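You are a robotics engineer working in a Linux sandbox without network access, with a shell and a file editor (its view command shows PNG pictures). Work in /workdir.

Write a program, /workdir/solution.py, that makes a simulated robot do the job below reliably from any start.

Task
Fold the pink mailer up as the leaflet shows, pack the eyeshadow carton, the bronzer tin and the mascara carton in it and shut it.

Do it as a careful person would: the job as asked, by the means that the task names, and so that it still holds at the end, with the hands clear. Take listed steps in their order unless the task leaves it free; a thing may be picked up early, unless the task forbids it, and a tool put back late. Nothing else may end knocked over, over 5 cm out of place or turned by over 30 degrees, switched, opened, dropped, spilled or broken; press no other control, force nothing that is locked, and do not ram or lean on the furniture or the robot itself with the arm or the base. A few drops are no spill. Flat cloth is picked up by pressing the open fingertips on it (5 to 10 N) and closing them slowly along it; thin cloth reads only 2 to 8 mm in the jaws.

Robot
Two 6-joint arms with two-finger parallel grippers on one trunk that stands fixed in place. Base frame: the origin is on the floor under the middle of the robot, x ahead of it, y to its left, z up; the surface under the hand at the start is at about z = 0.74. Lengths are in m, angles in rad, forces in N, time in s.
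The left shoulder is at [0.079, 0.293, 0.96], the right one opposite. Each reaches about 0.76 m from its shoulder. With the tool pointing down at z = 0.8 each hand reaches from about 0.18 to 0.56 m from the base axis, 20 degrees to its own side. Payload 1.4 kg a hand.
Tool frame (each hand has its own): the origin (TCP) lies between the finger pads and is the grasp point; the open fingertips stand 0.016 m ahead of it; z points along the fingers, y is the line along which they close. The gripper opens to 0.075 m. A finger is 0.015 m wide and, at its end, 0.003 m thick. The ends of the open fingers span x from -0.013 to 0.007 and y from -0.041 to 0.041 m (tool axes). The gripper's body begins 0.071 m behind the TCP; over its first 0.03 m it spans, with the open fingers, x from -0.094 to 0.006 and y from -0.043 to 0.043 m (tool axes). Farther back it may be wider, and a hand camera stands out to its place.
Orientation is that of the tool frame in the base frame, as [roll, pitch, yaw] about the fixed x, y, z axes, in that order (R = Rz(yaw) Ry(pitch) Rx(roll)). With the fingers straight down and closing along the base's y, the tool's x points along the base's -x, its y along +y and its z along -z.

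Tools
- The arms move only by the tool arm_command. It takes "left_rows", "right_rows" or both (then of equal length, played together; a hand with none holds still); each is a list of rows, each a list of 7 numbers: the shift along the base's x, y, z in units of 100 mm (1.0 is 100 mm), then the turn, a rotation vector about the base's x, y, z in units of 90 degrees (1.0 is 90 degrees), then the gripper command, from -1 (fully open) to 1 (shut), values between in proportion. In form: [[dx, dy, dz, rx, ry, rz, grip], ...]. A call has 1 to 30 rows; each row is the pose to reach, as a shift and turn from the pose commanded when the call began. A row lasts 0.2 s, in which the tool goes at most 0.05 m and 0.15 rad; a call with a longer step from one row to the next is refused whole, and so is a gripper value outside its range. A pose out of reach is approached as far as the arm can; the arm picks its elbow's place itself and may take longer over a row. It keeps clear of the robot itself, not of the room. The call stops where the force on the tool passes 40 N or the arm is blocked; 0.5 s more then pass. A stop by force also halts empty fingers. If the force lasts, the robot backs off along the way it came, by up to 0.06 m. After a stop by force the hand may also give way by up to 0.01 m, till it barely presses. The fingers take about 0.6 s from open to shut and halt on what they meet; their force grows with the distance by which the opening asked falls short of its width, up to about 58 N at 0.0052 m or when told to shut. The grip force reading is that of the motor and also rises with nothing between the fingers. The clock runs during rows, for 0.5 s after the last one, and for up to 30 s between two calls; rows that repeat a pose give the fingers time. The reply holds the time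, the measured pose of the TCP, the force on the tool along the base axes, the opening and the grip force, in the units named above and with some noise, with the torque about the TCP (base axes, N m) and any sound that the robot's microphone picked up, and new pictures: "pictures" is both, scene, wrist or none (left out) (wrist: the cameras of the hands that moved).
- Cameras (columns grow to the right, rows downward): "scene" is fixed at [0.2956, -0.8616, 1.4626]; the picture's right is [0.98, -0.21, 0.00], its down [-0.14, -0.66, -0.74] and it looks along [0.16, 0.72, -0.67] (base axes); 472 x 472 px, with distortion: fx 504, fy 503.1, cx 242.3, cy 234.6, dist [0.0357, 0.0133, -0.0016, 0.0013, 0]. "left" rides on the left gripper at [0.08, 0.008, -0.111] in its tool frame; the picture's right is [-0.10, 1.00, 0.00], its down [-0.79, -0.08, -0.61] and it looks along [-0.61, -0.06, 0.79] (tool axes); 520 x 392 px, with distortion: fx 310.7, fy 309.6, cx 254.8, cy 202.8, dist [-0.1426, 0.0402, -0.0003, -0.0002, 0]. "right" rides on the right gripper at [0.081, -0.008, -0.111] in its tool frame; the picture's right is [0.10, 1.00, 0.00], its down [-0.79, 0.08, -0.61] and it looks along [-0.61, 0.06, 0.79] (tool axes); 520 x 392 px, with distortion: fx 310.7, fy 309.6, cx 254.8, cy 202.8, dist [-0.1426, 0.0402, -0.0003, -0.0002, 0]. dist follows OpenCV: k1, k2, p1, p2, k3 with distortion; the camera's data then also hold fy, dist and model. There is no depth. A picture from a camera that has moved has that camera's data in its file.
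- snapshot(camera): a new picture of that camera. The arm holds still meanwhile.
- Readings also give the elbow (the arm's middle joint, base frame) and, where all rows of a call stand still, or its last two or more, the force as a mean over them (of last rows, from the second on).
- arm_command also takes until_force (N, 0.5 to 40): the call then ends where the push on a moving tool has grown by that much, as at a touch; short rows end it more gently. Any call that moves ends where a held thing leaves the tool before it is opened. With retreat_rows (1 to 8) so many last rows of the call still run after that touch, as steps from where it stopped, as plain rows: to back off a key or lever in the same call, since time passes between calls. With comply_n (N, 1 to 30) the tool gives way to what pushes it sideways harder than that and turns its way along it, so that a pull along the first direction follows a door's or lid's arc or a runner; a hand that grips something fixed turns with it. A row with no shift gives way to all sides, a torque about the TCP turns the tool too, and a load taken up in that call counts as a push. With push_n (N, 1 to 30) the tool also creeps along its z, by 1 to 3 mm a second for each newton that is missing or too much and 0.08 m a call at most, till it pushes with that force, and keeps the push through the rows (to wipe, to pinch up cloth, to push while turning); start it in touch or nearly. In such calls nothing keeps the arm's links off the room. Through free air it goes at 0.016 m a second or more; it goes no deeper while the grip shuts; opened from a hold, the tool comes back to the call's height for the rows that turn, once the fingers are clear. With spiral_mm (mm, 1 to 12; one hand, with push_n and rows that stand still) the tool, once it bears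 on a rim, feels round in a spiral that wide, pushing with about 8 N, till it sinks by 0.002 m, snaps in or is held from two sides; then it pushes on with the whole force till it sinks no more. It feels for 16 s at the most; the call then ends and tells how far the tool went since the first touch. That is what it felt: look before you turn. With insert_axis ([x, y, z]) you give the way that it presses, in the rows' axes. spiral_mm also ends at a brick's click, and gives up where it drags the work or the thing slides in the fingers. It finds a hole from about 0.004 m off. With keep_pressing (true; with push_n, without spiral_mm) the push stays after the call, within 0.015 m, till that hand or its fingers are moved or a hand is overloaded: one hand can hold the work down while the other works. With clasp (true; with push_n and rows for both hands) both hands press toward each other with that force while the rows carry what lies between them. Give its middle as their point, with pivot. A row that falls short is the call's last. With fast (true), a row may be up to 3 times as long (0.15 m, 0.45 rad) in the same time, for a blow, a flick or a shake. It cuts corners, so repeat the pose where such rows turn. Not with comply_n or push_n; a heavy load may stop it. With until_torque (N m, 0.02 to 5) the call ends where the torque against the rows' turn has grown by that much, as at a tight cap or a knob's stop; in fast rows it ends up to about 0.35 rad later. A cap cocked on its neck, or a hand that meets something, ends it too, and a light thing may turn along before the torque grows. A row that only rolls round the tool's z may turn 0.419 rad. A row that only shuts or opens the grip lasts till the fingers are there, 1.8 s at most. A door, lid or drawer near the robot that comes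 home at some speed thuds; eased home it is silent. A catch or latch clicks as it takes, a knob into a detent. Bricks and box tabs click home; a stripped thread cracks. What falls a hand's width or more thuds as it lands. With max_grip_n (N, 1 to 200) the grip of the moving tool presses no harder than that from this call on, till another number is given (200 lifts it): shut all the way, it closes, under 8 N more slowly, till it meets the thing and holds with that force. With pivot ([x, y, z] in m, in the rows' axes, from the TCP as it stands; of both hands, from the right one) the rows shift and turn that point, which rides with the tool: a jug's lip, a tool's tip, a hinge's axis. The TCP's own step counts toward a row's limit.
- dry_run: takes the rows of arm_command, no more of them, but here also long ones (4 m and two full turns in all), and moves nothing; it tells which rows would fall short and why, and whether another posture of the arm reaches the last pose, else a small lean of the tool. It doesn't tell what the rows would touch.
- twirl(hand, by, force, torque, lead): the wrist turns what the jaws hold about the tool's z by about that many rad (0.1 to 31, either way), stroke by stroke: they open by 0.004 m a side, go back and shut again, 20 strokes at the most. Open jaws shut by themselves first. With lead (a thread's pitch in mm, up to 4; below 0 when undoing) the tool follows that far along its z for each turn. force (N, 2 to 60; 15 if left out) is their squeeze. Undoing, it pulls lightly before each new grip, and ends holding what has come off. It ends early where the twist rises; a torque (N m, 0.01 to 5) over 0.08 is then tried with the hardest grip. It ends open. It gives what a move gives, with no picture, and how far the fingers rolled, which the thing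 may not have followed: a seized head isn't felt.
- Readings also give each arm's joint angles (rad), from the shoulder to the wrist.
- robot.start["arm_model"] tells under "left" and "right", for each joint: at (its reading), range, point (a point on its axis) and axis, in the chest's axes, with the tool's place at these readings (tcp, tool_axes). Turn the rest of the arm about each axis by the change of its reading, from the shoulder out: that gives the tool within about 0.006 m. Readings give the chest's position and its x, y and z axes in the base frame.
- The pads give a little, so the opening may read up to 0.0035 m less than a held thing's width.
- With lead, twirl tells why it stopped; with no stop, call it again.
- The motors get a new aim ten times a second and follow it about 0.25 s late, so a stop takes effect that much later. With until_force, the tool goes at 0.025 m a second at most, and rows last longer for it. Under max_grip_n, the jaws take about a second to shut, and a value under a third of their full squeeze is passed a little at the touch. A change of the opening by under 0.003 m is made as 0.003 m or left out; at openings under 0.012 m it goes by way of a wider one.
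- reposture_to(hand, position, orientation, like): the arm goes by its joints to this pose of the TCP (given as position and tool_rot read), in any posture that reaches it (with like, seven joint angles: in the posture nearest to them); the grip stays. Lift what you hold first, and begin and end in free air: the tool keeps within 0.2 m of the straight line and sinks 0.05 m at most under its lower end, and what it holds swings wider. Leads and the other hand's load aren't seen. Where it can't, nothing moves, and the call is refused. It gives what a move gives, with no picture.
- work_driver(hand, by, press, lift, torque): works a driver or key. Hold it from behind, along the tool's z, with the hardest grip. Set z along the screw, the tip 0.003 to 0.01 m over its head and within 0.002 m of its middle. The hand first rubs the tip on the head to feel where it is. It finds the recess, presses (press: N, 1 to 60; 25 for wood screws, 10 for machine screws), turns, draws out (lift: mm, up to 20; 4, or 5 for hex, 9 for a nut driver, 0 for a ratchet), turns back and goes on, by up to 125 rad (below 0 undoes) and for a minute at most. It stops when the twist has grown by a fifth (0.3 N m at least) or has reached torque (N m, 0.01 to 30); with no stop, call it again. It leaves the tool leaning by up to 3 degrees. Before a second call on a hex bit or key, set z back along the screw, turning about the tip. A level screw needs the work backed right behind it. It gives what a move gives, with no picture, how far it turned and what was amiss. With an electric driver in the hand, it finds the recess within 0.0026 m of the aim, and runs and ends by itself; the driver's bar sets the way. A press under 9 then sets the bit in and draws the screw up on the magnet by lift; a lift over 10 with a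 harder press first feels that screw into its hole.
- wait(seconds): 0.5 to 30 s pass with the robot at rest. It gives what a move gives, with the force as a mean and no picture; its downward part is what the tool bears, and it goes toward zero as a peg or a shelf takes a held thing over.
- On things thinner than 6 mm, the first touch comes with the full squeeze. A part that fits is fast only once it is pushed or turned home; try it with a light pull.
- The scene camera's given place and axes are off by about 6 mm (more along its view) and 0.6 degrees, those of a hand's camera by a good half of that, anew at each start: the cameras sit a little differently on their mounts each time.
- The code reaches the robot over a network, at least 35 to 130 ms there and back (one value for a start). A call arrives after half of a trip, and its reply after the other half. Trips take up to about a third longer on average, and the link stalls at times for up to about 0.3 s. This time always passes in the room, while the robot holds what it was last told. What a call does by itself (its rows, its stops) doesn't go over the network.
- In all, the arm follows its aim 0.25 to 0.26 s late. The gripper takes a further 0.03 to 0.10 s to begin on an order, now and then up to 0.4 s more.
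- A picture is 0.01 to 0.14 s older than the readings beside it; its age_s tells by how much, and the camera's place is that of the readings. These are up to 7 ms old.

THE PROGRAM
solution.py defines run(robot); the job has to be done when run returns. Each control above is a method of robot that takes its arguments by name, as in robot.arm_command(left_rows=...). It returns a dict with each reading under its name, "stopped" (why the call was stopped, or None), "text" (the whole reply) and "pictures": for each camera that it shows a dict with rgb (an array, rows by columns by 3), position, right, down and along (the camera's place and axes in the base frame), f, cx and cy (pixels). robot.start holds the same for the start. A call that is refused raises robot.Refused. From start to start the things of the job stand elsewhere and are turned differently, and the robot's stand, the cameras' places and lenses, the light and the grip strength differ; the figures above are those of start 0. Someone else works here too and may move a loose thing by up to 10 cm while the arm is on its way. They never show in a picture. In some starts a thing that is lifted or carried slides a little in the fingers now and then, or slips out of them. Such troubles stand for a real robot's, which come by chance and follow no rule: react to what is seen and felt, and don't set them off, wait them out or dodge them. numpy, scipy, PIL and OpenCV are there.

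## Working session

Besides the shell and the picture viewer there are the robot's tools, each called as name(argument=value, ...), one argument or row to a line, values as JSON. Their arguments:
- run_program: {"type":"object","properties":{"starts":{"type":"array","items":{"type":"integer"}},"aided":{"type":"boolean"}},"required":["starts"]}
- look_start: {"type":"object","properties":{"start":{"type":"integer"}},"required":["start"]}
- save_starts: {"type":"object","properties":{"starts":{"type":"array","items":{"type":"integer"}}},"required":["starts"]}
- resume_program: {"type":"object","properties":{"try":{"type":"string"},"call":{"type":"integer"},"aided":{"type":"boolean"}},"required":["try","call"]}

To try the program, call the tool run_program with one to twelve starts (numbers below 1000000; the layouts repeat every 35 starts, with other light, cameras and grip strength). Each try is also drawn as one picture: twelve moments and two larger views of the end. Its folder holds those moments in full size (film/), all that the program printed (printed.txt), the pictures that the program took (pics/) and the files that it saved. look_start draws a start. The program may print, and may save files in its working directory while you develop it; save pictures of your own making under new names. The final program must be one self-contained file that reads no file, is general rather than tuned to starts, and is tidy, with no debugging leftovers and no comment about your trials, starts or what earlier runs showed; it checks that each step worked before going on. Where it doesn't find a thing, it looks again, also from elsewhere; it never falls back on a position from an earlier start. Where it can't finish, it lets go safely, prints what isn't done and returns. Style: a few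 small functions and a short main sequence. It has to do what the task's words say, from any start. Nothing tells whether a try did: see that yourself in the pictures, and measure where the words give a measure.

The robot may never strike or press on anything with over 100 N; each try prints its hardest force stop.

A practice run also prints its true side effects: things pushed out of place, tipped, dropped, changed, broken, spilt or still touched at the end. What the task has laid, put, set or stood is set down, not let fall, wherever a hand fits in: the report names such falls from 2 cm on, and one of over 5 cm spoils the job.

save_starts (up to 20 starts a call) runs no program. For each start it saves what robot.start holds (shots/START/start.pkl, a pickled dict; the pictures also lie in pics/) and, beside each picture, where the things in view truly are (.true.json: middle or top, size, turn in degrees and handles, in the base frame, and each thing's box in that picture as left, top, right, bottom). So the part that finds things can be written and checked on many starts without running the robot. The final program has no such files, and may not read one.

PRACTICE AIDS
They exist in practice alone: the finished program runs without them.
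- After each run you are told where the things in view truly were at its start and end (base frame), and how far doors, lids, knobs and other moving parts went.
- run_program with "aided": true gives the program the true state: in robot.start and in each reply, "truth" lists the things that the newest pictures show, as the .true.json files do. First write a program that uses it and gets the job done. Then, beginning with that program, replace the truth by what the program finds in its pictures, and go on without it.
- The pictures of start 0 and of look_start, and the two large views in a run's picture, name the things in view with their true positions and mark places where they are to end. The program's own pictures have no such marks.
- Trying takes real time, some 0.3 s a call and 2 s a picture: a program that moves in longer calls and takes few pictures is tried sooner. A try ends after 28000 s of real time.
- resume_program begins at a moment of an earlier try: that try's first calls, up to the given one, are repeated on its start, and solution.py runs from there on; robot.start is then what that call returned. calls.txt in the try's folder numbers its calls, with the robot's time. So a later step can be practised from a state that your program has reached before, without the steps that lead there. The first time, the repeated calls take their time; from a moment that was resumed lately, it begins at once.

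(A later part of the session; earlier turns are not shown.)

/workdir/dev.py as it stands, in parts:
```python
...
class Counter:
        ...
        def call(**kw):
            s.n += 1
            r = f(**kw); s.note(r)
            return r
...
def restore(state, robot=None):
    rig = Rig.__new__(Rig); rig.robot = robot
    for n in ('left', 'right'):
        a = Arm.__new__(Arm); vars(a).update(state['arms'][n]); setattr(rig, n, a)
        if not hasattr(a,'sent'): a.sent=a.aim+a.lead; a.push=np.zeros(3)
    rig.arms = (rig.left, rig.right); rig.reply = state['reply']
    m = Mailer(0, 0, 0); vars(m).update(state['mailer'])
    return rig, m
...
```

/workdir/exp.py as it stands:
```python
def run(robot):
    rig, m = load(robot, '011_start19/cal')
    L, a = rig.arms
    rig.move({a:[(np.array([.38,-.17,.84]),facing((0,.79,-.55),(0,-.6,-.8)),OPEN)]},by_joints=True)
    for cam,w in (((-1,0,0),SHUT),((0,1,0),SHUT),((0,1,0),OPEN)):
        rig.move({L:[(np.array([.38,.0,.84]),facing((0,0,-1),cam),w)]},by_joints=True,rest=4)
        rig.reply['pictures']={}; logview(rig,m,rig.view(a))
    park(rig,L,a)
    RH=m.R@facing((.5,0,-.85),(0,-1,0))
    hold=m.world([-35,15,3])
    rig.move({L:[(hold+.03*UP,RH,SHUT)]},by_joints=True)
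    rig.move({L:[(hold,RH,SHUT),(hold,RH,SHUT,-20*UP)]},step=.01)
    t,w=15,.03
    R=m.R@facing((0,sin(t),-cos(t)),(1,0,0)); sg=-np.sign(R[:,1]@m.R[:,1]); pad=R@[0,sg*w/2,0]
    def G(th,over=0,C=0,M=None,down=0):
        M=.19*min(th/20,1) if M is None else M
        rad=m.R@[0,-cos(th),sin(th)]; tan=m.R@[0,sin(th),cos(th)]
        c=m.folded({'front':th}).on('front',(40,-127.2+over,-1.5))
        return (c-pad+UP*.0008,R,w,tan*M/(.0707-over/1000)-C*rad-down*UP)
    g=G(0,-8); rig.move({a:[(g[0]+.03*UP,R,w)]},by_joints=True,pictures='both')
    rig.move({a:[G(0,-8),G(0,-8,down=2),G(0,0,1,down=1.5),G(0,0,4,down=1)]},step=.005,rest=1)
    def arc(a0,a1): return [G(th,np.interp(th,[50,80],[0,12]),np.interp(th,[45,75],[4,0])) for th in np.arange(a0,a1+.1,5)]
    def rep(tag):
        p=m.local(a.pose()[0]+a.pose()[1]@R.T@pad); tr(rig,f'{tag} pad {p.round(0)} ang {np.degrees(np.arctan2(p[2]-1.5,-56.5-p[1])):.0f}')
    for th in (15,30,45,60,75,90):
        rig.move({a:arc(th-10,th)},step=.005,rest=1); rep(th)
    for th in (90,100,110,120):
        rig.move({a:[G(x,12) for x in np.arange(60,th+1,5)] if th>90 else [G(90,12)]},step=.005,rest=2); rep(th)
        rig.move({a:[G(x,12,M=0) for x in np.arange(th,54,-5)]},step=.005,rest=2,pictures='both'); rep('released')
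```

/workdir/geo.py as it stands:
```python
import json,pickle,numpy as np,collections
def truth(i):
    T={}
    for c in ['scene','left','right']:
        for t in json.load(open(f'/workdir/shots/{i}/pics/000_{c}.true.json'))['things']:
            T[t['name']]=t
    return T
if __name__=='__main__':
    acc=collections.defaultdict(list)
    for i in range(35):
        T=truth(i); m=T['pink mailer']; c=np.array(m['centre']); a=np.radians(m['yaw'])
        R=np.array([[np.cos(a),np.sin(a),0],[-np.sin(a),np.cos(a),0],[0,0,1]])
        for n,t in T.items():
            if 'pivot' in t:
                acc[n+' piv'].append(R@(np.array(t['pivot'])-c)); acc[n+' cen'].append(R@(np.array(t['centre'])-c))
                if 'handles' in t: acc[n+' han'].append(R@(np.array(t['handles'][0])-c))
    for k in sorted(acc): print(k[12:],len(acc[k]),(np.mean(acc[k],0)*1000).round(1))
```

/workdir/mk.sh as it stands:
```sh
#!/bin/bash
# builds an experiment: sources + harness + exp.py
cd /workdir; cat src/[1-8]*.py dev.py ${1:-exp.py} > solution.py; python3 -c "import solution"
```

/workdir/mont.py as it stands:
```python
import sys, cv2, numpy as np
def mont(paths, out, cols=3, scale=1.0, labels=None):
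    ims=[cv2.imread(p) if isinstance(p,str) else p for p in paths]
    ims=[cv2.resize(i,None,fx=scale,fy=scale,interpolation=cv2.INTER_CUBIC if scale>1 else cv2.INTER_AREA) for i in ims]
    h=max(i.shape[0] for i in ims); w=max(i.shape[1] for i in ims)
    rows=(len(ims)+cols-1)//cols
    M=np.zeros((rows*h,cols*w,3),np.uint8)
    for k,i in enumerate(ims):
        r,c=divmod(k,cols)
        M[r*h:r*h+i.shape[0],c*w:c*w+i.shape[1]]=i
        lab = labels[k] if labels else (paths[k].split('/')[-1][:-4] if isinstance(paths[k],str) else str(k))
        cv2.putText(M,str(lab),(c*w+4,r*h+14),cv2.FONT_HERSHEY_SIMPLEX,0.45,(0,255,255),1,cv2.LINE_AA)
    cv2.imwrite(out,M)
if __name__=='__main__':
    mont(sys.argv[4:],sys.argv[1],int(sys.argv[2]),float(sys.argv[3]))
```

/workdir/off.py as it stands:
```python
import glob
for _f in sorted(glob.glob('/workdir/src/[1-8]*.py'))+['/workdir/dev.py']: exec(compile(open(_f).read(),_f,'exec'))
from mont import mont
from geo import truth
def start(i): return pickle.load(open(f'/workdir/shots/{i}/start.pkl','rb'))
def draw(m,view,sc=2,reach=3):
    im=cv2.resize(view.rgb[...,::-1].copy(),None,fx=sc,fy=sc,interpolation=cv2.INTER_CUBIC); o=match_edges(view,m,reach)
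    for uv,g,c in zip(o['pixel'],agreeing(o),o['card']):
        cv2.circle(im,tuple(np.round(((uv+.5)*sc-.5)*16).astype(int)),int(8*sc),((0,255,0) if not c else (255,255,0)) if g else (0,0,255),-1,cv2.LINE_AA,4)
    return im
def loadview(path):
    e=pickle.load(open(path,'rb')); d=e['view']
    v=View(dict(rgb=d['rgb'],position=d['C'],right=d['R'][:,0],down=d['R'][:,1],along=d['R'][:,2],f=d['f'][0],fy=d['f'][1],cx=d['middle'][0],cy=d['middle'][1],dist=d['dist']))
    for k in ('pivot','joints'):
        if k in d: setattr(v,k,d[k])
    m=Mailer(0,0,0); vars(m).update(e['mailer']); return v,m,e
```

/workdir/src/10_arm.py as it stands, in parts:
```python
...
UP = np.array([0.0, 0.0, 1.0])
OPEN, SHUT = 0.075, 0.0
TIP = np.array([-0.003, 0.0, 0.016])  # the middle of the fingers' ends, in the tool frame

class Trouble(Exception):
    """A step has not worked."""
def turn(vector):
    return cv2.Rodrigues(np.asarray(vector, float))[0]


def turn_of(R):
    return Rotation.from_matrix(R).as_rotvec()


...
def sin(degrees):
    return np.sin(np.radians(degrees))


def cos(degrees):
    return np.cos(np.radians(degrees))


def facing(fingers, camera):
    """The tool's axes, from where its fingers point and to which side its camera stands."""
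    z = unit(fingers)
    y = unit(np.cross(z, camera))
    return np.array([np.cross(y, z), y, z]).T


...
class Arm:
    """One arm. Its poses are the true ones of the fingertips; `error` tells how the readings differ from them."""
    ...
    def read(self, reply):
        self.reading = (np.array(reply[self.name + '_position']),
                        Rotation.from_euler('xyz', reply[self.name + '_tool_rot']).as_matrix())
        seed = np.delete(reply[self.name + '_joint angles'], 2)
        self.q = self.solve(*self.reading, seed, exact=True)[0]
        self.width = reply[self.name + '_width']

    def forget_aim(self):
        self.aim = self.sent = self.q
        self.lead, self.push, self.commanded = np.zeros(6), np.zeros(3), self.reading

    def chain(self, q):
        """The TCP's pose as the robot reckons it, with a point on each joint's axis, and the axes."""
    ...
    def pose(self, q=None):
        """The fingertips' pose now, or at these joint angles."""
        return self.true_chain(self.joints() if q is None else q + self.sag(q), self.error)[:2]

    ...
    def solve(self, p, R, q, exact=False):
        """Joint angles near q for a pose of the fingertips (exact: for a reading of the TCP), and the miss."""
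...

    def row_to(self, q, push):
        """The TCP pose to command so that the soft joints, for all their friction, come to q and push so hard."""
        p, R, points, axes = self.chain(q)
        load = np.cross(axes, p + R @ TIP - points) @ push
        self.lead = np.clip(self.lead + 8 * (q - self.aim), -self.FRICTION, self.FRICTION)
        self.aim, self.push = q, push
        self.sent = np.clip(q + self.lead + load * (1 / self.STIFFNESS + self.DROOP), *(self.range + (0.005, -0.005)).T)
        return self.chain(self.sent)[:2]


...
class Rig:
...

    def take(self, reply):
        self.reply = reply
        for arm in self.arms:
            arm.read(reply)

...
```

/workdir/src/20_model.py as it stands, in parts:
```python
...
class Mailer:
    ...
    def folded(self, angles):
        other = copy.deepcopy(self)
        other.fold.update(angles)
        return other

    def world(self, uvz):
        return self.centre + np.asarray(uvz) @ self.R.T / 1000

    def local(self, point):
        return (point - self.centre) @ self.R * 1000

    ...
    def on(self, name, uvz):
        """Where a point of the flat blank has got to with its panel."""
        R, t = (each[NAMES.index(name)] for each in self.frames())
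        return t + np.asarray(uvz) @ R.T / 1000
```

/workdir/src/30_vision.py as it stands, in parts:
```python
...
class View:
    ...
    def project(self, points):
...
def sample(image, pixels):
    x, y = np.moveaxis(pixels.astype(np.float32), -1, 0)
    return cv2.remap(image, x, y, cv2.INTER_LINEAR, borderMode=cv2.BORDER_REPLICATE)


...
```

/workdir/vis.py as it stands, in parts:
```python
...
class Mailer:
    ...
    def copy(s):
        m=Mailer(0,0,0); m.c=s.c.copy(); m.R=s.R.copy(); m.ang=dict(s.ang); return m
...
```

```bash
cd /workdir && python3 - <<'EOF'
s=open('src/10_arm.py').read()
a=s.index("    def row_to("); b=s.index("    def take(")
s=s[:a]+'''    def aim_at(self, q, push):
        """The joint angles to send so that the soft joints, for all their friction, come to q and push so hard."""
        p, R, points, axes = self.chain(q)
        load = np.cross(axes, p + R @ TIP - points) @ push
        self.lead = np.clip(self.lead + 8 * (q - self.aim), -self.FRICTION, self.FRICTION)
        self.aim, self.push = q, push
        return np.clip(q + self.lead + load * (1 / self.STIFFNESS + self.DROOP), *(self.range + (0.005, -0.005)).T)

    def way_to(self, goal, count):
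        """So many sets of joint angles to send for a straight way to the goal."""
        (p, R), push = self.pose(self.aim), self.push
        twist = turn_of(goal.R @ R.T)
        return [self.aim_at(self.solve(p + f * (goal.p - p), turn(f * twist) @ R, self.aim)[0], push + f * (goal.push - push))
                for f in np.arange(1, count + 1) / count]

    def rows_for(self, goal, step):
        p, R = self.pose(self.aim)
        far = max(np.linalg.norm(goal.p - p) / step, np.linalg.norm(turn_of(goal.R @ R.T)) / (5 * step))
        return int(far + np.linalg.norm(goal.push - self.push) / 3) + 1

    def splits_for(self, q):
        """Into how many rows the way from what was last sent to q has to be cut."""
        poses = [self.chain(each)[:2] for each in np.linspace(self.sent, q, 4)]
        return int(3 * max(max(np.linalg.norm(b[0] - a[0]) / 0.04, np.linalg.norm(turn_of(b[1] @ a[1].T)) / 0.13)
                           for a, b in zip(poses, poses[1:]))) + 1


# the fingertips' place and axes, the opening, and the force with which they are to push there
Goal = namedtuple('Goal', 'p R opening push', defaults=(SHUT, np.zeros(3)))


class Rig:
    """Both arms, moved along lists of goals."""

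    def __init__(self, robot):
        self.robot = robot
        self.left, self.right = Arm('left', robot.start), Arm('right', robot.start)
        self.arms = (self.left, self.right)
        self.reply = robot.start

    def other(self, arm):
        return self.left if arm is self.right else self.right

    def move(self, paths, step=0.02, rest=0, pictures='none', **options):
        """Plays the arms' paths together, straight from goal to goal (with step None: by the joints)."""
        rows = {arm: [] for arm in paths}
        for k in range(max(map(len, paths.values()))):
            goals = {arm: Goal(*path[min(k, len(path) - 1)]) for arm, path in paths.items()}
            count = max(arm.rows_for(goal, step) for arm, goal in goals.items()) if step else 1
            for knots in zip(*(arm.way_to(goal, count) for arm, goal in goals.items())):
                splits = max(arm.splits_for(q) for arm, q in zip(goals, knots))
                for (arm, goal), q in zip(goals.items(), knots):
                    rows[arm] += [(*arm.chain(each)[:2], goal.opening) for each in np.linspace(arm.sent, q, splits + 1)[1:]]
                    arm.sent, arm.opening = q, goal.opening
        rows = {arm: each + each[-1:] * rest for arm, each in rows.items()}
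        total = max(map(len, rows.values()))
        for first in range(0, total, 30):
            self.play({arm: each[first:first + 30] for arm, each in rows.items()},
                      pictures=pictures if first + 30 >= total else 'none', **options)

    def play(self, rows, **options):
        """One call. A stop or a refusal raises Trouble."""
        for arm, each in rows.items():
            p0, R0 = arm.commanded
            options[arm.name + '_rows'] = [np.r_[(p - p0) * 10, turn_of(R @ R0.T) * 2 / np.pi, 1 - 2 * w / OPEN].tolist()
                                           for p, R, w in each]
            arm.commanded = each[-1][:2]
        try:
            self.take(self.robot.arm_command(**options))
            fault = self.reply['stopped'] or next((s for s in self.reply['text'].split('\\n') if 'reach' in s), None)
        except self.robot.Refused as refusal:
            fault = str(refusal)
        if fault:
            for arm in rows:
                arm.forget_aim()
            raise Trouble(fault)

'''+s[b:]
open('src/10_arm.py','w').write(s)
EOF
sed -i 's/by_joints=True/step=None/g' src/40_calib.py exp.py
cat >> dev.py <<'EOF'
class Fake:
    "an ideal robot, for checking code and reach offline"
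    class Refused(Exception): pass
    def __init__(s, rig):
        s.rig, s.n, s.truth, s.t = rig, 0, {}, 0; s.cmd = {a.name: a.commanded for a in rig.arms}; s.w = {a.name: a.width for a in rig.arms}; s.trace = []
    def arm_command(s, **kw):
        s.n += 1; r = dict(s.rig.reply, stopped=None, text=''); n = 0
        for a in s.rig.arms:
            rows = kw.get(a.name + '_rows')
            if rows:
                n = len(rows); X = np.vstack([np.zeros(7), rows]); st = np.linalg.norm(np.diff(X[:, :3], axis=0), axis=1).max() / 10
                an = max(np.linalg.norm(turn_of(turn(b[3:6] * np.pi / 2) @ turn(c[3:6] * np.pi / 2).T)) for b, c in zip(X, X[1:]))
                if st > .05 or an > .15: print('STEP', st, an)
                p, R = a.chain(a.aim)[:2]; r[a.name + '_position'] = p; r[a.name + '_tool_rot'] = Rotation.from_matrix(R).as_euler('xyz')
                r[a.name + '_joint angles'] = np.insert(a.aim, 2, 0); r[a.name + '_width'] = a.opening
        s.t += n * .2 + .5; r['time'] = s.t
        return r
    def snapshot(s, camera): return pickle.load(open('/workdir/shots/0/start.pkl', 'rb'))
_way = Arm.way_to
def way_checked(self, goal, count):
    out = _way(self, goal, count); p, R = self.pose(self.aim); e = np.linalg.norm(p - goal.p); an = np.degrees(np.linalg.norm(turn_of(R @ goal.R.T)))
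    if e > .002 or an > 1.5: print(f'IK {self.name} {e * 1000:.0f}mm {an:.0f}deg', goal.p.round(3), self.aim.round(2))
    return out
Arm.way_to = way_checked
EOF
cat > dry.py <<'EOF'
# runs exp.py against the ideal robot
import sys,os
exec(open('/workdir/off.py').read()); os.chdir('/workdir/tmp')
def load(robot,path):
    st=pickle.load(open('/workdir/runs/'+path+'.ckpt','rb')); rig,m=restore(st); rig.robot=Fake(rig); rig.extra=st['extra']; return rig,m
def tr(*a): pass
exec(open('/workdir/'+(sys.argv[1] if len(sys.argv)>1 else 'exp.py')).read()); run(None); print('dry ok')
EOF
python3 dry.py && ./mk.sh
```

```text
IK left 3mm 0deg [0.38 0.   0.84] [0.68 0.85 1.09 1.15 1.57 0.75]
IK left 2mm 0deg [0.34 0.3  0.95] [ 0.05  0.19  1.67  1.24  1.58 -0.35]
IK left 3mm 0deg [0.38  0.    0.773] [0.51 0.7  1.78 0.3  1.12 0.71]
dry ok
```

```bash
cd /workdir && sed -i 's/if e > .002 or an > 1.5/if e > .004 or an > 1.5/' dev.py && ./mk.sh
```

```text
(no output)
```

resume_program(
  try="011_start19",
  call=26,
  aided=true,
)

```text
start 19: the program ran to its end; ended at 177 s after 26 calls; force stops 0; side effects: gift is still touched; picture: runs/015_start19/film.png
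truly, at the start (base frame, m): pink mailer middle [0.379, -0.035, 0.741], turned -87.0 degrees; eyeshadow carton middle [0.289, 0.272, 0.748], turned 73.0 degrees; pink mailer inside top [0.383, -0.035, 0.743], turned -87.0 degrees; bronzer tin middle [0.4, 0.297, 0.748], turned -75.0 degrees; mascara carton middle [0.331, -0.357, 0.749], turned -54.0 degrees; pink mailer right front ear middle [0.295, -0.16, 0.741], turned to -0.0 degrees (shut 90.0, open 0.0); pink mailer left front ear middle [0.283, 0.08, 0.741], turned to -0.0 degrees (shut 90.0, open 0.0); pink mailer left wall top middle [0.37, 0.137, 0.741], turned to 0.0 degrees (shut 90.0, open 0.0); pink mailer left outer wall middle [0.372, 0.099, 0.741], turned to -0.0 degrees (shut 90.0, open 0.0); pink mailer left inner wall middle [0.368, 0.176, 0.741], turned to 0.0 degrees (shut 90.0, open 0.0); pink mailer right outer wall middle [0.386, -0.169, 0.741], turned to -0.0 degrees (shut 90.0, open 0.0); pink mailer front wall middle [0.288, -0.04, 0.741], turned to 0.0 degrees (shut 90.0, open 0.0); pink mailer right wall top middle [0.388, -0.208, 0.741], turned to 0.0 degrees (shut 90.0, open 0.0); pink mailer right inner wall middle [0.39, -0.246, 0.741], turned to 0.0 degrees (shut 90.0, open 0.0); pink mailer left back ear middle [0.464, 0.089, 0.741], turned to 0.0 degrees (shut 90.0, open 0.0); pink mailer right back ear middle [0.476, -0.15, 0.741], turned to 0.0 degrees (shut 90.0, open 0.0)
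truly, at the end (base frame, m): pink mailer middle [0.379, -0.035, 0.741], turned -87.0 degrees; eyeshadow carton middle [0.289, 0.272, 0.748], turned 73.0 degrees; pink mailer inside top [0.383, -0.035, 0.743], turned -87.0 degrees; bronzer tin middle [0.4, 0.297, 0.748], turned -75.0 degrees; pink mailer front wall middle [0.288, -0.04, 0.742], turned to 0.1 degrees (shut 90.0, open 0.0); pink mailer left outer wall middle [0.372, 0.099, 0.741], turned to 0.0 degrees (shut 90.0, open 0.0); pink mailer back wall middle [0.471, -0.03, 0.741], turned to 0.0 degrees (shut 90.0, open 0.0); pink mailer right front ear middle [0.295, -0.16, 0.742], turned to -0.0 degrees (shut 90.0, open 0.0); pink mailer left back ear middle [0.464, 0.089, 0.741], turned to 0.0 degrees (shut 90.0, open 0.0); pink mailer left front ear middle [0.283, 0.08, 0.742], turned to -0.0 degrees (shut 90.0, open 0.0); pink mailer left wall top middle [0.37, 0.137, 0.741], turned to -0.0 degrees (shut 90.0, open 0.0); pink mailer right outer wall middle [0.386, -0.169, 0.741], turned to -0.0 degrees (shut 90.0, open 0.0); pink mailer left inner wall middle [0.368, 0.176, 0.741], turned to -0.0 degrees (shut 90.0, open 0.0); pink mailer right wall top middle [0.388, -0.208, 0.741], turned to -0.0 degrees (shut 90.0, open 0.0); pink mailer lid middle [0.562, -0.026, 0.741], turned to -0.0 degrees (shut 90.0, open 0.0); pink mailer right back ear middle [0.476, -0.15, 0.741], turned to 0.0 degrees (shut 90.0, open 0.0)
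truly, parts that move: pink mailer right front ear turns from 90 (shut) to 0 (open) degrees: -0 at the start, -0 to -0 on the way, -0 at the end; pink mailer left front ear turns from 90 (shut) to 0 (open) degrees: -0 at the start, -0 to -0 on the way, -0 at the end; pink mailer left wall top turns from 90 (shut) to 0 (open) degrees: 0 at the start, 0 to 0 on the way, -0 at the end; pink mailer left outer wall turns from 90 (shut) to 0 (open) degrees: -0 at the start, -0 to -0 on the way, 0 at the end; pink mailer left inner wall turns from 90 (shut) to 0 (open) degrees: 0 at the start, 0 to 0 on the way, -0 at the end; pink mailer right outer wall turns from 90 (shut) to 0 (open) degrees: -0 at the start, -0 to -0 on the way, -0 at the end; pink mailer front wall turns from 90 (shut) to 0 (open) degrees: 0 at the start, 0 to 0.1 on the way, 0.1 at the end; pink mailer right wall top turns from 90 (shut) to 0 (open) degrees: 0 at the start, 0 to 0 on the way, -0 at the end
15 pad [ 28. -99.  30.] ang 34 0.379,-0.035,0.741 y-87.0 t0 
30 pad [ 28. -91.  46.] ang 53 0.379,-0.035,0.741 y-87.0 t0 
45 pad [ 32. -82.  60.] ang 66 0.379,-0.035,0.741 y-87.0 t0 
60 pad [ 34. -71.  64.] ang 77 0.379,-0.035,0.741 y-87.0 t0 
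75 pad [ 34. -53.  69.] ang 93 0.379,-0.035,0.741 y-87.0 t0 
90 pad [ 36. -38.  67.] ang 106 0.379,-0.035,0.741 y-87.0 t0 
90 pad [ 36. -38.  67.] ang 106 0.379,-0.035,0.741 y-87.0 t0 
released pad [ 42. -91.  50.] ang 54 0.379,-0.035,0.741 y-87.0 t0 
100 pad [ 36. -29.  64.] ang 113 0.379,-0.035,0.741 y-87.0 t0 
released pad [ 41. -90.  50.] ang 55 0.379,-0.035,0.741 y-87.0 t0 
110 pad [ 37. -21.  60.] ang 121 0.379,-0.035,0.741 y-87.0 t0 
released pad [ 41. -91.  50.] ang 55 0.379,-0.035,0.741 y-87.0 t0 
120 pad [ 37. -15.  55.] ang 128 0.379,-0.035,0.741 y-87.0 t0 
released pad [ 42. -91.  50.] ang 55 0.379,-0.035,0.741 y-87.0 t0
```

```bash
cd /workdir && cat > tmp/t.py <<'EOF'
exec(open('/workdir/off.py').read())
ims=[]
for k in (1,2,3):
    v,m,e=loadview(f'runs/015_start19/view{k:03d}.pkl'); p,R,w=e['arms']['left']
    ax=0 if k==1 else 1; s=3
    X,Z=np.meshgrid(np.arange(-110,110,1/s),np.arange(-215,15,1/s))
    P=np.zeros(X.shape+(3,)); P[...,ax]=X; P[...,2]=Z
    if k>1: P[...,0]=-20
    uv=v.project(p+P.reshape(-1,3)@R.T/1000).reshape(*X.shape,2)
    im=sample(np.clip((v.rgb[...,::-1]/255.)**.55*255,0,255).astype(np.float32),uv).astype(np.uint8).copy()
    for x in range(-100,101,20):
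        for z in range(-200,1,20): cv2.circle(im,(int((x+110)*s),int((z+215)*s)),2 if x and z%100 else 3,(0,255,0) if x and z%100 else (0,0,255),-1)
    ims.append(im); print((v.C-p)@R)
mont(ims,'tmp/a.png',3,1)
EOF
python3 tmp/t.py; ls runs/015_start19/film runs/015_start19/pics | grep png | tr '\n' ' '; cat runs/015_start19/calls.txt | tail -27 | head -16 | tr '\n' ';'
```

```text
[-0.0045288  -0.31314254  0.00300752]
[-0.31159552  0.01038994 -0.003826  ]
[-0.31321571  0.01297944 -0.00343597]
00_96s.png 01_101s.png 02_109s.png 03_116s.png 04_122s.png 05_129s.png 06_137s.png 07_142s.png 08_152s.png 09_164s.png 10_177s.png 11_177s.png 043_right.png 046_right.png 048_right.png 053_right.png 053_scene.png 064_right.png 064_scene.png 066_right.png 066_scene.png 068_right.png 068_scene.png 070_right.png 070_scene.png 26 98.4 s arm_command;27 101.5 s arm_command;28 104.8 s arm_command;29 104.9 s snapshot;30 108.9 s arm_command;31 108.9 s snapshot;32 110.5 s arm_command;33 110.6 s snapshot;34 113.6 s arm_command;35 116.2 s arm_command;36 118.9 s arm_command;37 121.7 s arm_command;38 124.9 s arm_command;39 126.9 s arm_command;40 128.9 s arm_command;41 130.9 s arm_command;
```

View /workdir/tmp/a.png

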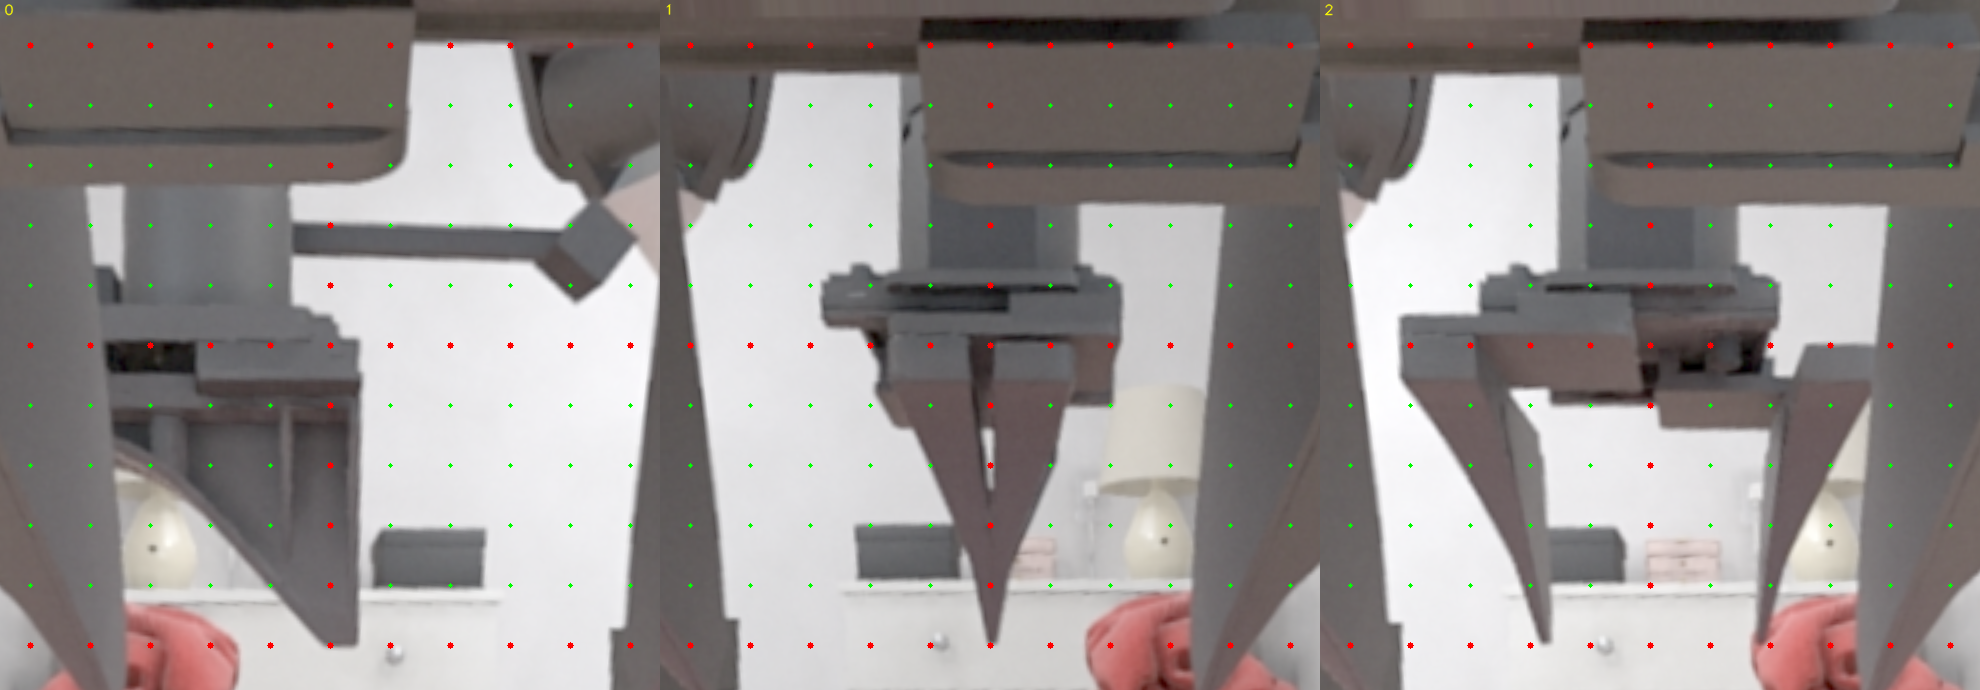

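```bash
cd /workdir && python3 - <<'EOF'
from mont import mont; import cv2
d='runs/015_start19/'
def c(f,box,s): 
    im=cv2.imread(d+f)[box[1]:box[3],box[0]:box[2]]; return cv2.resize(im,None,fx=s,fy=s,interpolation=cv2.INTER_CUBIC)
mont([c('pics/053_right.png',(0,0,520,392),1.2),c('film/05_129s.png',(220,120,520,350),2),c('pics/053_scene.png',(100,100,472,400),1.5)],'tmp/a.png',3,1)
EOF
```

```text
(no output)
```

View /workdir/tmp/a.png

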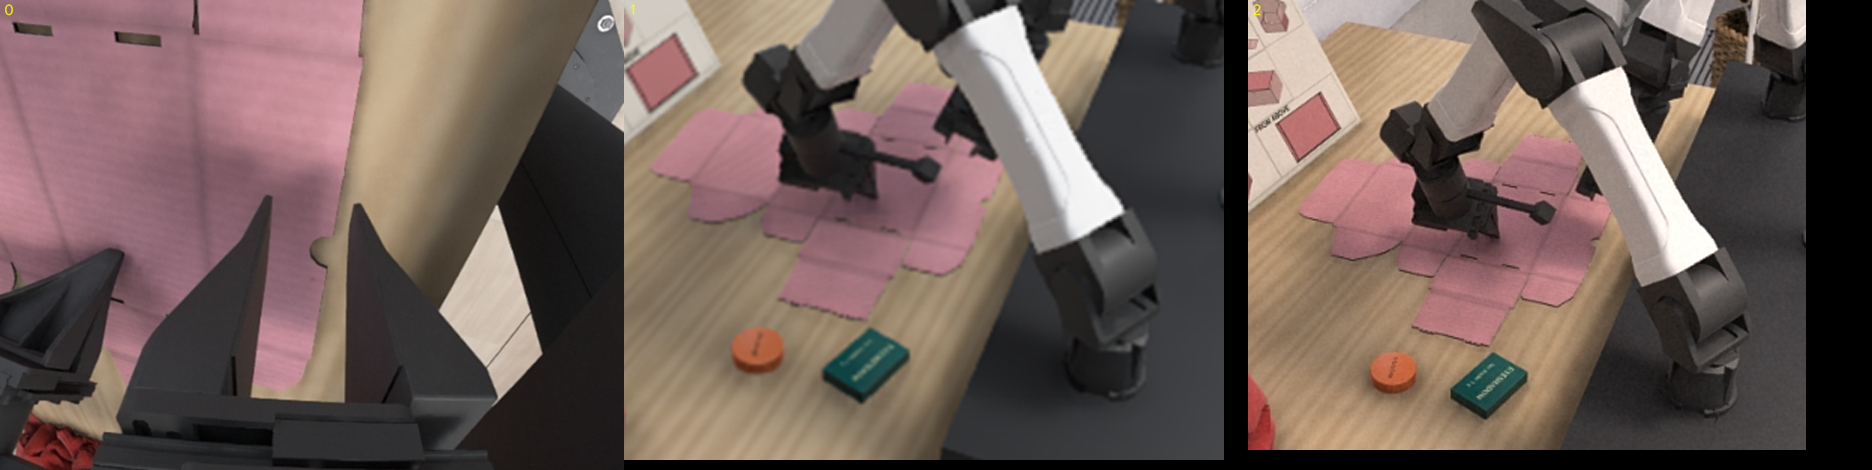

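```bash
cd /workdir && sed -i 's/TIP = np.array(\[-0.003, 0.0, 0.016\])/TIP = np.array([0.001, 0.0, 0.016])/' src/10_arm.py && cat > exp.py <<'EOF'
def run(robot):
    rig, m = load(robot, '011_start19/cal')
    L, a = rig.arms
    RH=m.R@facing((.6,0,-.8),(0,-1,0))
    hold=m.world([-35,15,3])
    rig.move({L:[(hold+.03*UP,RH,SHUT)]},step=None)
    rig.move({L:[(hold,RH,SHUT),(hold,RH,SHUT,-20*UP)]},step=.01)
    first=True
    for t,w,lean,C,D,up in ((15,.03,0,4,1,0),(15,.03,0,7,1,0),(15,.03,0,4,3,0),(6,.075,0,4,1,0),(6,.075,0,7,3,0),(25,.03,0,5,2,0),(10,.05,20,5,2,0),(10,.05,40,5,2,0),(10,.05,-10,5,2,0)):
        R=m.R@turn([0,np.radians(lean),0])@facing((0,sin(t),-cos(t)),(1,0,0)); sg=-np.sign(R[:,1]@m.R[:,1]); off=np.array([.005*np.sign(lean),sg*w/2,0]); pad=R@off
        def G(th,over=0,C=0,down=0):
            M=.19*min(th/20,1)
            rad=m.R@[0,-cos(th),sin(th)]; tan=m.R@[0,sin(th),cos(th)]
            c=m.folded({'front':th}).on('front',(50,-127.2+over,-1.5))
            return (c-pad+UP*.0005,R,w,tan*M/(.0707-over/1000)-C*rad-down*UP)
        def P(): return m.local(a.pose()[0]+a.pose()[1]@off).round(1)
        g=G(0,-8); rig.move({a:[(g[0]+.02*UP,R,w)]},step=None,pictures='wrist' if first else 'none'); first=False
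        s=[]
        for path in ([G(0,-8),G(0,-8,down=D+1)],[G(0,0,1,down=D+.5),G(0,0,C,down=D)],[G(1.5,0,C)],[G(5,0,C),G(10,0,C)]):
            rig.move({a:path},step=.003,rest=1); s.append(P())
        tr(rig,f'{t,w,lean,C,D} {s[0]} {s[1]} {s[2]} {s[3]}')
        rig.move({a:[G(12,-3),G(15,-12)]},step=.01)
EOF
python3 dry.py && ./mk.sh
```

```text
dry ok
```

resume_program(
  try="011_start19",
  call=26,
  aided=true,
)

```text
start 19: the program crashed; ended at 156 s after 33 calls; force stops 0; side effects: gift is still touched; picture: runs/016_start19/film.png
truly, at the start (base frame, m): pink mailer middle [0.379, -0.035, 0.741], turned -87.0 degrees; eyeshadow carton middle [0.289, 0.272, 0.748], turned 73.0 degrees; pink mailer inside top [0.383, -0.035, 0.743], turned -87.0 degrees; bronzer tin middle [0.4, 0.297, 0.748], turned -75.0 degrees; mascara carton middle [0.331, -0.357, 0.749], turned -54.0 degrees; pink mailer right front ear middle [0.295, -0.16, 0.741], turned to -0.0 degrees (shut 90.0, open 0.0); pink mailer left front ear middle [0.283, 0.08, 0.741], turned to -0.0 degrees (shut 90.0, open 0.0); pink mailer left wall top middle [0.37, 0.137, 0.741], turned to 0.0 degrees (shut 90.0, open 0.0); pink mailer left outer wall middle [0.372, 0.099, 0.741], turned to -0.0 degrees (shut 90.0, open 0.0); pink mailer left inner wall middle [0.368, 0.176, 0.741], turned to 0.0 degrees (shut 90.0, open 0.0); pink mailer right outer wall middle [0.386, -0.169, 0.741], turned to -0.0 degrees (shut 90.0, open 0.0); pink mailer front wall middle [0.288, -0.04, 0.741], turned to 0.0 degrees (shut 90.0, open 0.0); pink mailer right wall top middle [0.388, -0.208, 0.741], turned to 0.0 degrees (shut 90.0, open 0.0); pink mailer right inner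 wall middle [0.39, -0.246, 0.741], turned to 0.0 degrees (shut 90.0, open 0.0); pink mailer left back ear middle [0.464, 0.089, 0.741], turned to 0.0 degrees (shut 90.0, open 0.0); pink mailer right back ear middle [0.476, -0.15, 0.741], turned to 0.0 degrees (shut 90.0, open 0.0)
truly, at the end (base frame, m): pink mailer middle [0.38, -0.035, 0.741], turned -87.0 degrees; eyeshadow carton middle [0.289, 0.272, 0.748], turned 73.0 degrees; pink mailer inside top [0.384, -0.035, 0.743], turned -87.0 degrees; bronzer tin middle [0.4, 0.297, 0.748], turned -75.0 degrees; pink mailer front wall middle [0.288, -0.04, 0.741], turned to 0.0 degrees (shut 90.0, open 0.0); pink mailer right front ear middle [0.296, -0.16, 0.742], turned to 0.0 degrees (shut 90.0, open 0.0); pink mailer left outer wall middle [0.372, 0.099, 0.742], turned to 0.0 degrees (shut 90.0, open 0.0); pink mailer back wall middle [0.472, -0.03, 0.742], turned to 0.0 degrees (shut 90.0, open 0.0); pink mailer left back ear middle [0.464, 0.09, 0.742], turned to 0.0 degrees (shut 90.0, open 0.0); pink mailer left wall top middle [0.37, 0.137, 0.742], turned to -0.0 degrees (shut 90.0, open 0.0); pink mailer left front ear middle [0.283, 0.08, 0.742], turned to 0.0 degrees (shut 90.0, open 0.0); pink mailer right outer wall middle [0.387, -0.169, 0.742], turned to 0.0 degrees (shut 90.0, open 0.0); pink mailer left inner wall middle [0.368, 0.176, 0.742], turned to -0.0 degrees (shut 90.0, open 0.0); pink mailer lid middle [0.562, -0.025, 0.742], turned to -0.0 degrees (shut 90.0, open 0.0); pink mailer right wall top middle [0.39, -0.208, 0.742], turned to -0.0 degrees (shut 90.0, open 0.0); pink mailer left lid wing middle [0.555, 0.088, 0.742], turned to 0.0 degrees (shut 90.0, open 0.0)
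truly, parts that move: pink mailer right front ear turns from 90 (shut) to 0 (open) degrees: -0 at the start, -0 to -0 on the way, 0 at the end; pink mailer left front ear turns from 90 (shut) to 0 (open) degrees: -0 at the start, -0 to -0 on the way, 0 at the end; pink mailer left wall top turns from 90 (shut) to 0 (open) degrees: 0 at the start, 0 to 0 on the way, -0 at the end; pink mailer left outer wall turns from 90 (shut) to 0 (open) degrees: -0 at the start, -0 to -0 on the way, 0 at the end; pink mailer left inner wall turns from 90 (shut) to 0 (open) degrees: 0 at the start, 0 to 0 on the way, -0 at the end; pink mailer right outer wall turns from 90 (shut) to 0 (open) degrees: -0 at the start, -0 to -0 on the way, 0 at the end; pink mailer front wall turns from 90 (shut) to 0 (open) degrees: 0 at the start, 0 to 9.7 on the way, 0 at the end; pink mailer right wall top turns from 90 (shut) to 0 (open) degrees: 0 at the start, 0 to 0 on the way, -0 at the end
(15, 0.03, 0, 4, 1) [  52.5 -137.6   -0.6] [  52.2 -125.4    0.5] [  52.4 -125.1    0.8] [  38.5 -103.7   21.9] 0.379,-0.035,0.741 y-87.0 t0 FW=1
(15, 0.03, 0, 7, 1) [  52.5 -136.7   -0.8] [  52.2 -125.1   -0.1] [  52.6 -125.1    0.8] [  52.6 -124.6   11.8] 0.379,-0.035,0.741 y-87.0 t0 FW=10
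(15, 0.03, 0, 4, 3) [  52.9 -137.    -1. ] [  50.7 -125.3   -0.4] [  51.3 -124.9    2.9] [  36.7 -103.8   22.6] 0.379,-0.035,0.741 y-87.0 t0 
(6, 0.075, 0, 4, 1) [  51.6 -137.3   -1.3] [  50.5 -125.6   -0.6] [  50.9 -125.7   -0.3] [  48.4 -116.3   11.3] 0.379,-0.035,0.741 y-87.0 t0 
(6, 0.075, 0, 7, 3) [  53.3 -136.7   -1.4] [  56.2 -125.6   -0.6] [  56.7 -125.4    0.4] [  57.4 -124.2    9.2] 0.380,-0.035,0.741 y-87.0 t0 FW=8
Traceback (most recent call last):
  File "solution.py", line 737, in run
    g=G(0,-8); rig.move({a:[(g[0]+.02*UP,R,w)]},step=None,pictures='wrist' if first else 'none'); first=False
               ~~~~~~~~^^^^^^^^^^^^^^^^^^^^^^^^^^^^^^^^^^^^^^^^^^^^^^^^^^^^^^^^^^^^^^^^^^^^^^^^^
  File "solution.py", line 205, in move
    self.play({arm: each[first:first + 30] for arm, each in rows.items()},
    ~~~~~~~~~^^^^^^^^^^^^^^^^^^^^^^^^^^^^^^^^^^^^^^^^^^^^^^^^^^^^^^^^^^^^^
  File "solution.py", line 223, in play
    raise Trouble(fault)
<run_path>.Trouble: right hand out of reach, approached as far as the arm can: row 3 (row 3: the arm would meet the robot's body; short by 0.009 m and 0.07 rad)
```

```bash
cd /workdir && cat > exp.py <<'EOF'
def run(robot):
    rig, m = load(robot, '011_start19/cal')
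    L, a = rig.arms
    RH=m.R@facing((.6,0,-.8),(0,-1,0))
    hold=m.world([-35,15,3])
    rig.move({L:[(hold+.03*UP,RH,SHUT)]},step=None)
    rig.move({L:[(hold,RH,SHUT),(hold,RH,SHUT,-20*UP)]},step=.01)
    def go(path,**k): rig.move({a:path,L:[(hold,RH,SHUT,-20*UP-.6*Goal(*g).push*(1,1,0)) for g in path]},**k)
    t,w=10,.045
    R=m.R@facing((0,sin(t),-cos(t)),(1,0,0)); sg=-np.sign(R[:,1]@m.R[:,1]); off=np.array([0,sg*w/2,0]); pad=R@off
    def G(th,over=0,C=0,M=None,down=0):
        M=.19*min(th/20,1) if M is None else M
        rad=m.R@[0,-cos(th),sin(th)]; tan=m.R@[0,sin(th),cos(th)]
        c=m.folded({'front':th}).on('front',(40,-127.2+over,-1.5))
        return (c-pad+UP*.0005,R,w,tan*M/(.0707-over/1000)-C*rad-down*UP)
    g=G(0,-8); rig.move({a:[(g[0]+.03*UP,R,w)]},step=None,pictures='wrist')
    go([G(0,-8),G(0,-8,down=2),G(0,0,1,down=1.5),G(0,0,9,down=1)],step=.005,rest=1)
    def arc(a0,a1): return [G(th,np.interp(th,[50,80],[0,12]),np.interp(th,[35,75],[9,0])) for th in np.arange(a0,a1+.1,5)]
    def rep(tag):
        p=m.local(a.pose()[0]+a.pose()[1]@off); tr(rig,f'{tag} pad {p.round(0)} ang {np.degrees(np.arctan2(p[2]-1.5,-56.5-p[1])):.0f} r {np.hypot(p[2]-1.5,-56.5-p[1]):.0f}')
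    for th in (15,30,45,60,75):
        go(arc(th-10,th),step=.01,rest=1); rep(th)
    for th in (90,100,110,120,130):
        go([G(x,12) for x in np.arange(80,th+1,5)],step=.01,rest=2); rep(th)
        go([G(x,12,M=0) for x in np.arange(th,49,-10)],step=.01,rest=2,pictures='wrist' if th==90 else 'none'); rep('released')
EOF
python3 dry.py && ./mk.sh
```

```text
dry ok
```

resume_program(
  try="011_start19",
  call=26,
  aided=true,
)

```text
start 19: the program ran to its end; ended at 152 s after 19 calls; force stops 0; side effects: gift is still touched; picture: runs/017_start19/film.png
truly, at the start (base frame, m): pink mailer middle [0.379, -0.035, 0.741], turned -87.0 degrees; eyeshadow carton middle [0.289, 0.272, 0.748], turned 73.0 degrees; pink mailer inside top [0.383, -0.035, 0.743], turned -87.0 degrees; bronzer tin middle [0.4, 0.297, 0.748], turned -75.0 degrees; mascara carton middle [0.331, -0.357, 0.749], turned -54.0 degrees; pink mailer right front ear middle [0.295, -0.16, 0.741], turned to -0.0 degrees (shut 90.0, open 0.0); pink mailer left front ear middle [0.283, 0.08, 0.741], turned to -0.0 degrees (shut 90.0, open 0.0); pink mailer left wall top middle [0.37, 0.137, 0.741], turned to 0.0 degrees (shut 90.0, open 0.0); pink mailer left outer wall middle [0.372, 0.099, 0.741], turned to -0.0 degrees (shut 90.0, open 0.0); pink mailer left inner wall middle [0.368, 0.176, 0.741], turned to 0.0 degrees (shut 90.0, open 0.0); pink mailer right outer wall middle [0.386, -0.169, 0.741], turned to -0.0 degrees (shut 90.0, open 0.0); pink mailer front wall middle [0.288, -0.04, 0.741], turned to 0.0 degrees (shut 90.0, open 0.0); pink mailer right wall top middle [0.388, -0.208, 0.741], turned to 0.0 degrees (shut 90.0, open 0.0); pink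 mailer right inner wall middle [0.39, -0.246, 0.741], turned to 0.0 degrees (shut 90.0, open 0.0); pink mailer left back ear middle [0.464, 0.089, 0.741], turned to 0.0 degrees (shut 90.0, open 0.0); pink mailer right back ear middle [0.476, -0.15, 0.741], turned to 0.0 degrees (shut 90.0, open 0.0)
truly, at the end (base frame, m): pink mailer middle [0.38, -0.035, 0.741], turned -87.0 degrees; eyeshadow carton middle [0.289, 0.272, 0.748], turned 73.0 degrees; pink mailer inside top [0.384, -0.035, 0.743], turned -87.0 degrees; bronzer tin middle [0.4, 0.297, 0.748], turned -75.0 degrees; mascara carton middle [0.331, -0.357, 0.749], turned -54.0 degrees; pink mailer front wall middle [0.288, -0.04, 0.742], turned to 0.1 degrees (shut 90.0, open 0.0); pink mailer left outer wall middle [0.372, 0.099, 0.742], turned to 0.0 degrees (shut 90.0, open 0.0); pink mailer back wall middle [0.472, -0.03, 0.741], turned to 0.0 degrees (shut 90.0, open 0.0); pink mailer right front ear middle [0.296, -0.16, 0.742], turned to -0.0 degrees (shut 90.0, open 0.0); pink mailer left back ear middle [0.463, 0.09, 0.742], turned to 0.0 degrees (shut 90.0, open 0.0); pink mailer left wall top middle [0.37, 0.137, 0.742], turned to -0.0 degrees (shut 90.0, open 0.0); pink mailer left front ear middle [0.282, 0.08, 0.742], turned to -0.0 degrees (shut 90.0, open 0.0); pink mailer right outer wall middle [0.387, -0.169, 0.742], turned to 0.0 degrees (shut 90.0, open 0.0); pink mailer left inner wall middle [0.368, 0.175, 0.742], turned to -0.0 degrees (shut 90.0, open 0.0); pink mailer right wall top middle [0.389, -0.208, 0.742], turned to -0.0 degrees (shut 90.0, open 0.0); pink mailer lid middle [0.562, -0.025, 0.741], turned to -0.0 degrees (shut 90.0, open 0.0)
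truly, parts that move: pink mailer right front ear turns from 90 (shut) to 0 (open) degrees: -0 at the start, -0 to -0 on the way, -0 at the end; pink mailer left front ear turns from 90 (shut) to 0 (open) degrees: -0 at the start, -0 to -0 on the way, -0 at the end; pink mailer left wall top turns from 90 (shut) to 0 (open) degrees: 0 at the start, 0 to 0 on the way, -0 at the end; pink mailer left outer wall turns from 90 (shut) to 0 (open) degrees: -0 at the start, -0 to -0 on the way, 0 at the end; pink mailer left inner wall turns from 90 (shut) to 0 (open) degrees: 0 at the start, 0 to 0 on the way, -0 at the end; pink mailer right outer wall turns from 90 (shut) to 0 (open) degrees: -0 at the start, -0 to -0 on the way, 0 at the end; pink mailer front wall turns from 90 (shut) to 0 (open) degrees: 0 at the start, 0 to 13 on the way, 0.1 at the end; pink mailer right wall top turns from 90 (shut) to 0 (open) degrees: 0 at the start, 0 to 0 on the way, -0 at the end
15 pad [  44. -124.   16.] ang 12 r 69 0.379,-0.035,0.741 y-87.0 t0 FW=13
30 pad [ 22. -68.  47.] ang 76 r 47 0.380,-0.035,0.741 y-87.0 t0 
45 pad [ 29. -71.  55.] ang 75 r 56 0.380,-0.035,0.741 y-87.0 t0 
60 pad [ 33. -67.  61.] ang 80 r 61 0.380,-0.035,0.741 y-87.0 t0 
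75 pad [ 34. -52.  66.] ang 94 r 64 0.380,-0.035,0.741 y-87.0 t0 
90 pad [ 35. -37.  65.] ang 107 r 66 0.380,-0.035,0.741 y-87.0 t0 
released pad [ 41. -97.  46.] ang 48 r 60 0.380,-0.035,0.741 y-87.0 t0 
100 pad [ 33. -28.  63.] ang 115 r 68 0.380,-0.035,0.741 y-87.0 t0 
released pad [ 40. -95.  46.] ang 49 r 59 0.380,-0.035,0.741 y-87.0 t0 
110 pad [ 35. -19.  58.] ang 123 r 68 0.380,-0.035,0.741 y-87.0 t0 
released pad [ 41. -96.  47.] ang 49 r 60 0.380,-0.035,0.741 y-87.0 t0 
120 pad [ 36. -12.  53.] ang 130 r 68 0.380,-0.035,0.741 y-87.0 t0 
released pad [ 41. -97.  46.] ang 48 r 60 0.380,-0.035,0.741 y-87.0 t0 
130 pad [37. -7. 45.] ang 138 r 66 0.380,-0.035,0.741 y-87.0 t0 
released pad [ 40. -96.  46.] ang 48 r 60 0.380,-0.035,0.741 y-87.0 t0
```

```bash
cd /workdir && cat > exp.py <<'EOF'
def run(robot):
    rig, m = load(robot, '011_start19/cal')
    L, a = rig.arms
    RH=m.R@facing((.6,0,-.8),(0,-1,0))
    hold=m.world([-35,15,3])
    rig.move({L:[(hold+.03*UP,RH,SHUT)]},step=None)
    rig.move({L:[(hold,RH,SHUT),(hold,RH,SHUT,-24*UP)]},step=.01)
    def go(path,**k): rig.move({a:path,L:[(hold,RH,SHUT,-24*UP-.6*Goal(*g).push*(1,1,0)) for g in path]},**k)
    first=True
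    for t,w,mode,C in ((4,.075,'creep',12),(12,.04,'creep',12),(4,.075,'fast',9),(4,.075,'fast',13),(12,.04,'fast',13)):
        R=m.R@facing((0,sin(t),-cos(t)),(1,0,0)); sg=-np.sign(R[:,1]@m.R[:,1]); off=np.array([0,sg*w/2,0]); pad=R@off
        def G(th,over=0,C=0,M=None,down=0):
            M=.19*min(th/20,1) if M is None else M
            rad=m.R@[0,-cos(th),sin(th)]; tan=m.R@[0,sin(th),cos(th)]
            c=m.folded({'front':th}).on('front',(30,-127.2+over,-1.5))
            return (c-pad+UP*.0005,R,w,tan*M/(.0707-over/1000)-C*rad-down*UP)
        def rep():
            p=m.local(a.pose()[0]+a.pose()[1]@off); return f"{np.degrees(np.arctan2(p[2]-1.5,-56.5-p[1])):.1f}/{rig.robot.truth['front wall']['now']}"
        g=G(0,-8); rig.move({a:[(g[0]+.03*UP,R,w)]},step=None,pictures='wrist' if first else 'none'); first=False
        go([G(0,-8),G(0,-8,down=3),G(0,0,1,down=3),G(0,0,C,down=3)],step=.01); s=[rep()]
        if mode=='creep':
            go([G(5,0,C),G(10,0,C)],step=.01); s.append(rep())
            for k in range(3): rig.take(rig.robot.wait(seconds=1)); s.append(rep())
            for c in (10,8,6,4): go([G(10,0,c)]); s.append(f'C{c}:'+rep())
        else:
            go([G(x,0,C) for x in (5,12,20,28)],step=.02); s.append(rep())
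            go([G(28,-3,0,0),G(20,-12,0,0)],step=.01); s.append(rep())
        tr(rig,f'{t,mode,C} '+' '.join(s))
        go([G(20,-14,0,0)])
EOF
python3 dry.py 2>&1 | tail -3; sed -i "s/s.rig, s.n, s.truth, s.t = rig, 0, {}, 0/s.rig, s.n, s.truth, s.t = rig, 0, __import__('collections').defaultdict(lambda: dict(now=0)), 0/; s/    def snapshot(s, camera): return/    def wait(s, seconds): return s.rig.reply\n    def snapshot(s, camera): return/" dev.py; python3 dry.py | tail -3 && ./mk.sh
```

```text
  File "<string>", line 20, in run
  File "<string>", line 18, in rep
KeyError: 'front wall'
dry ok
```

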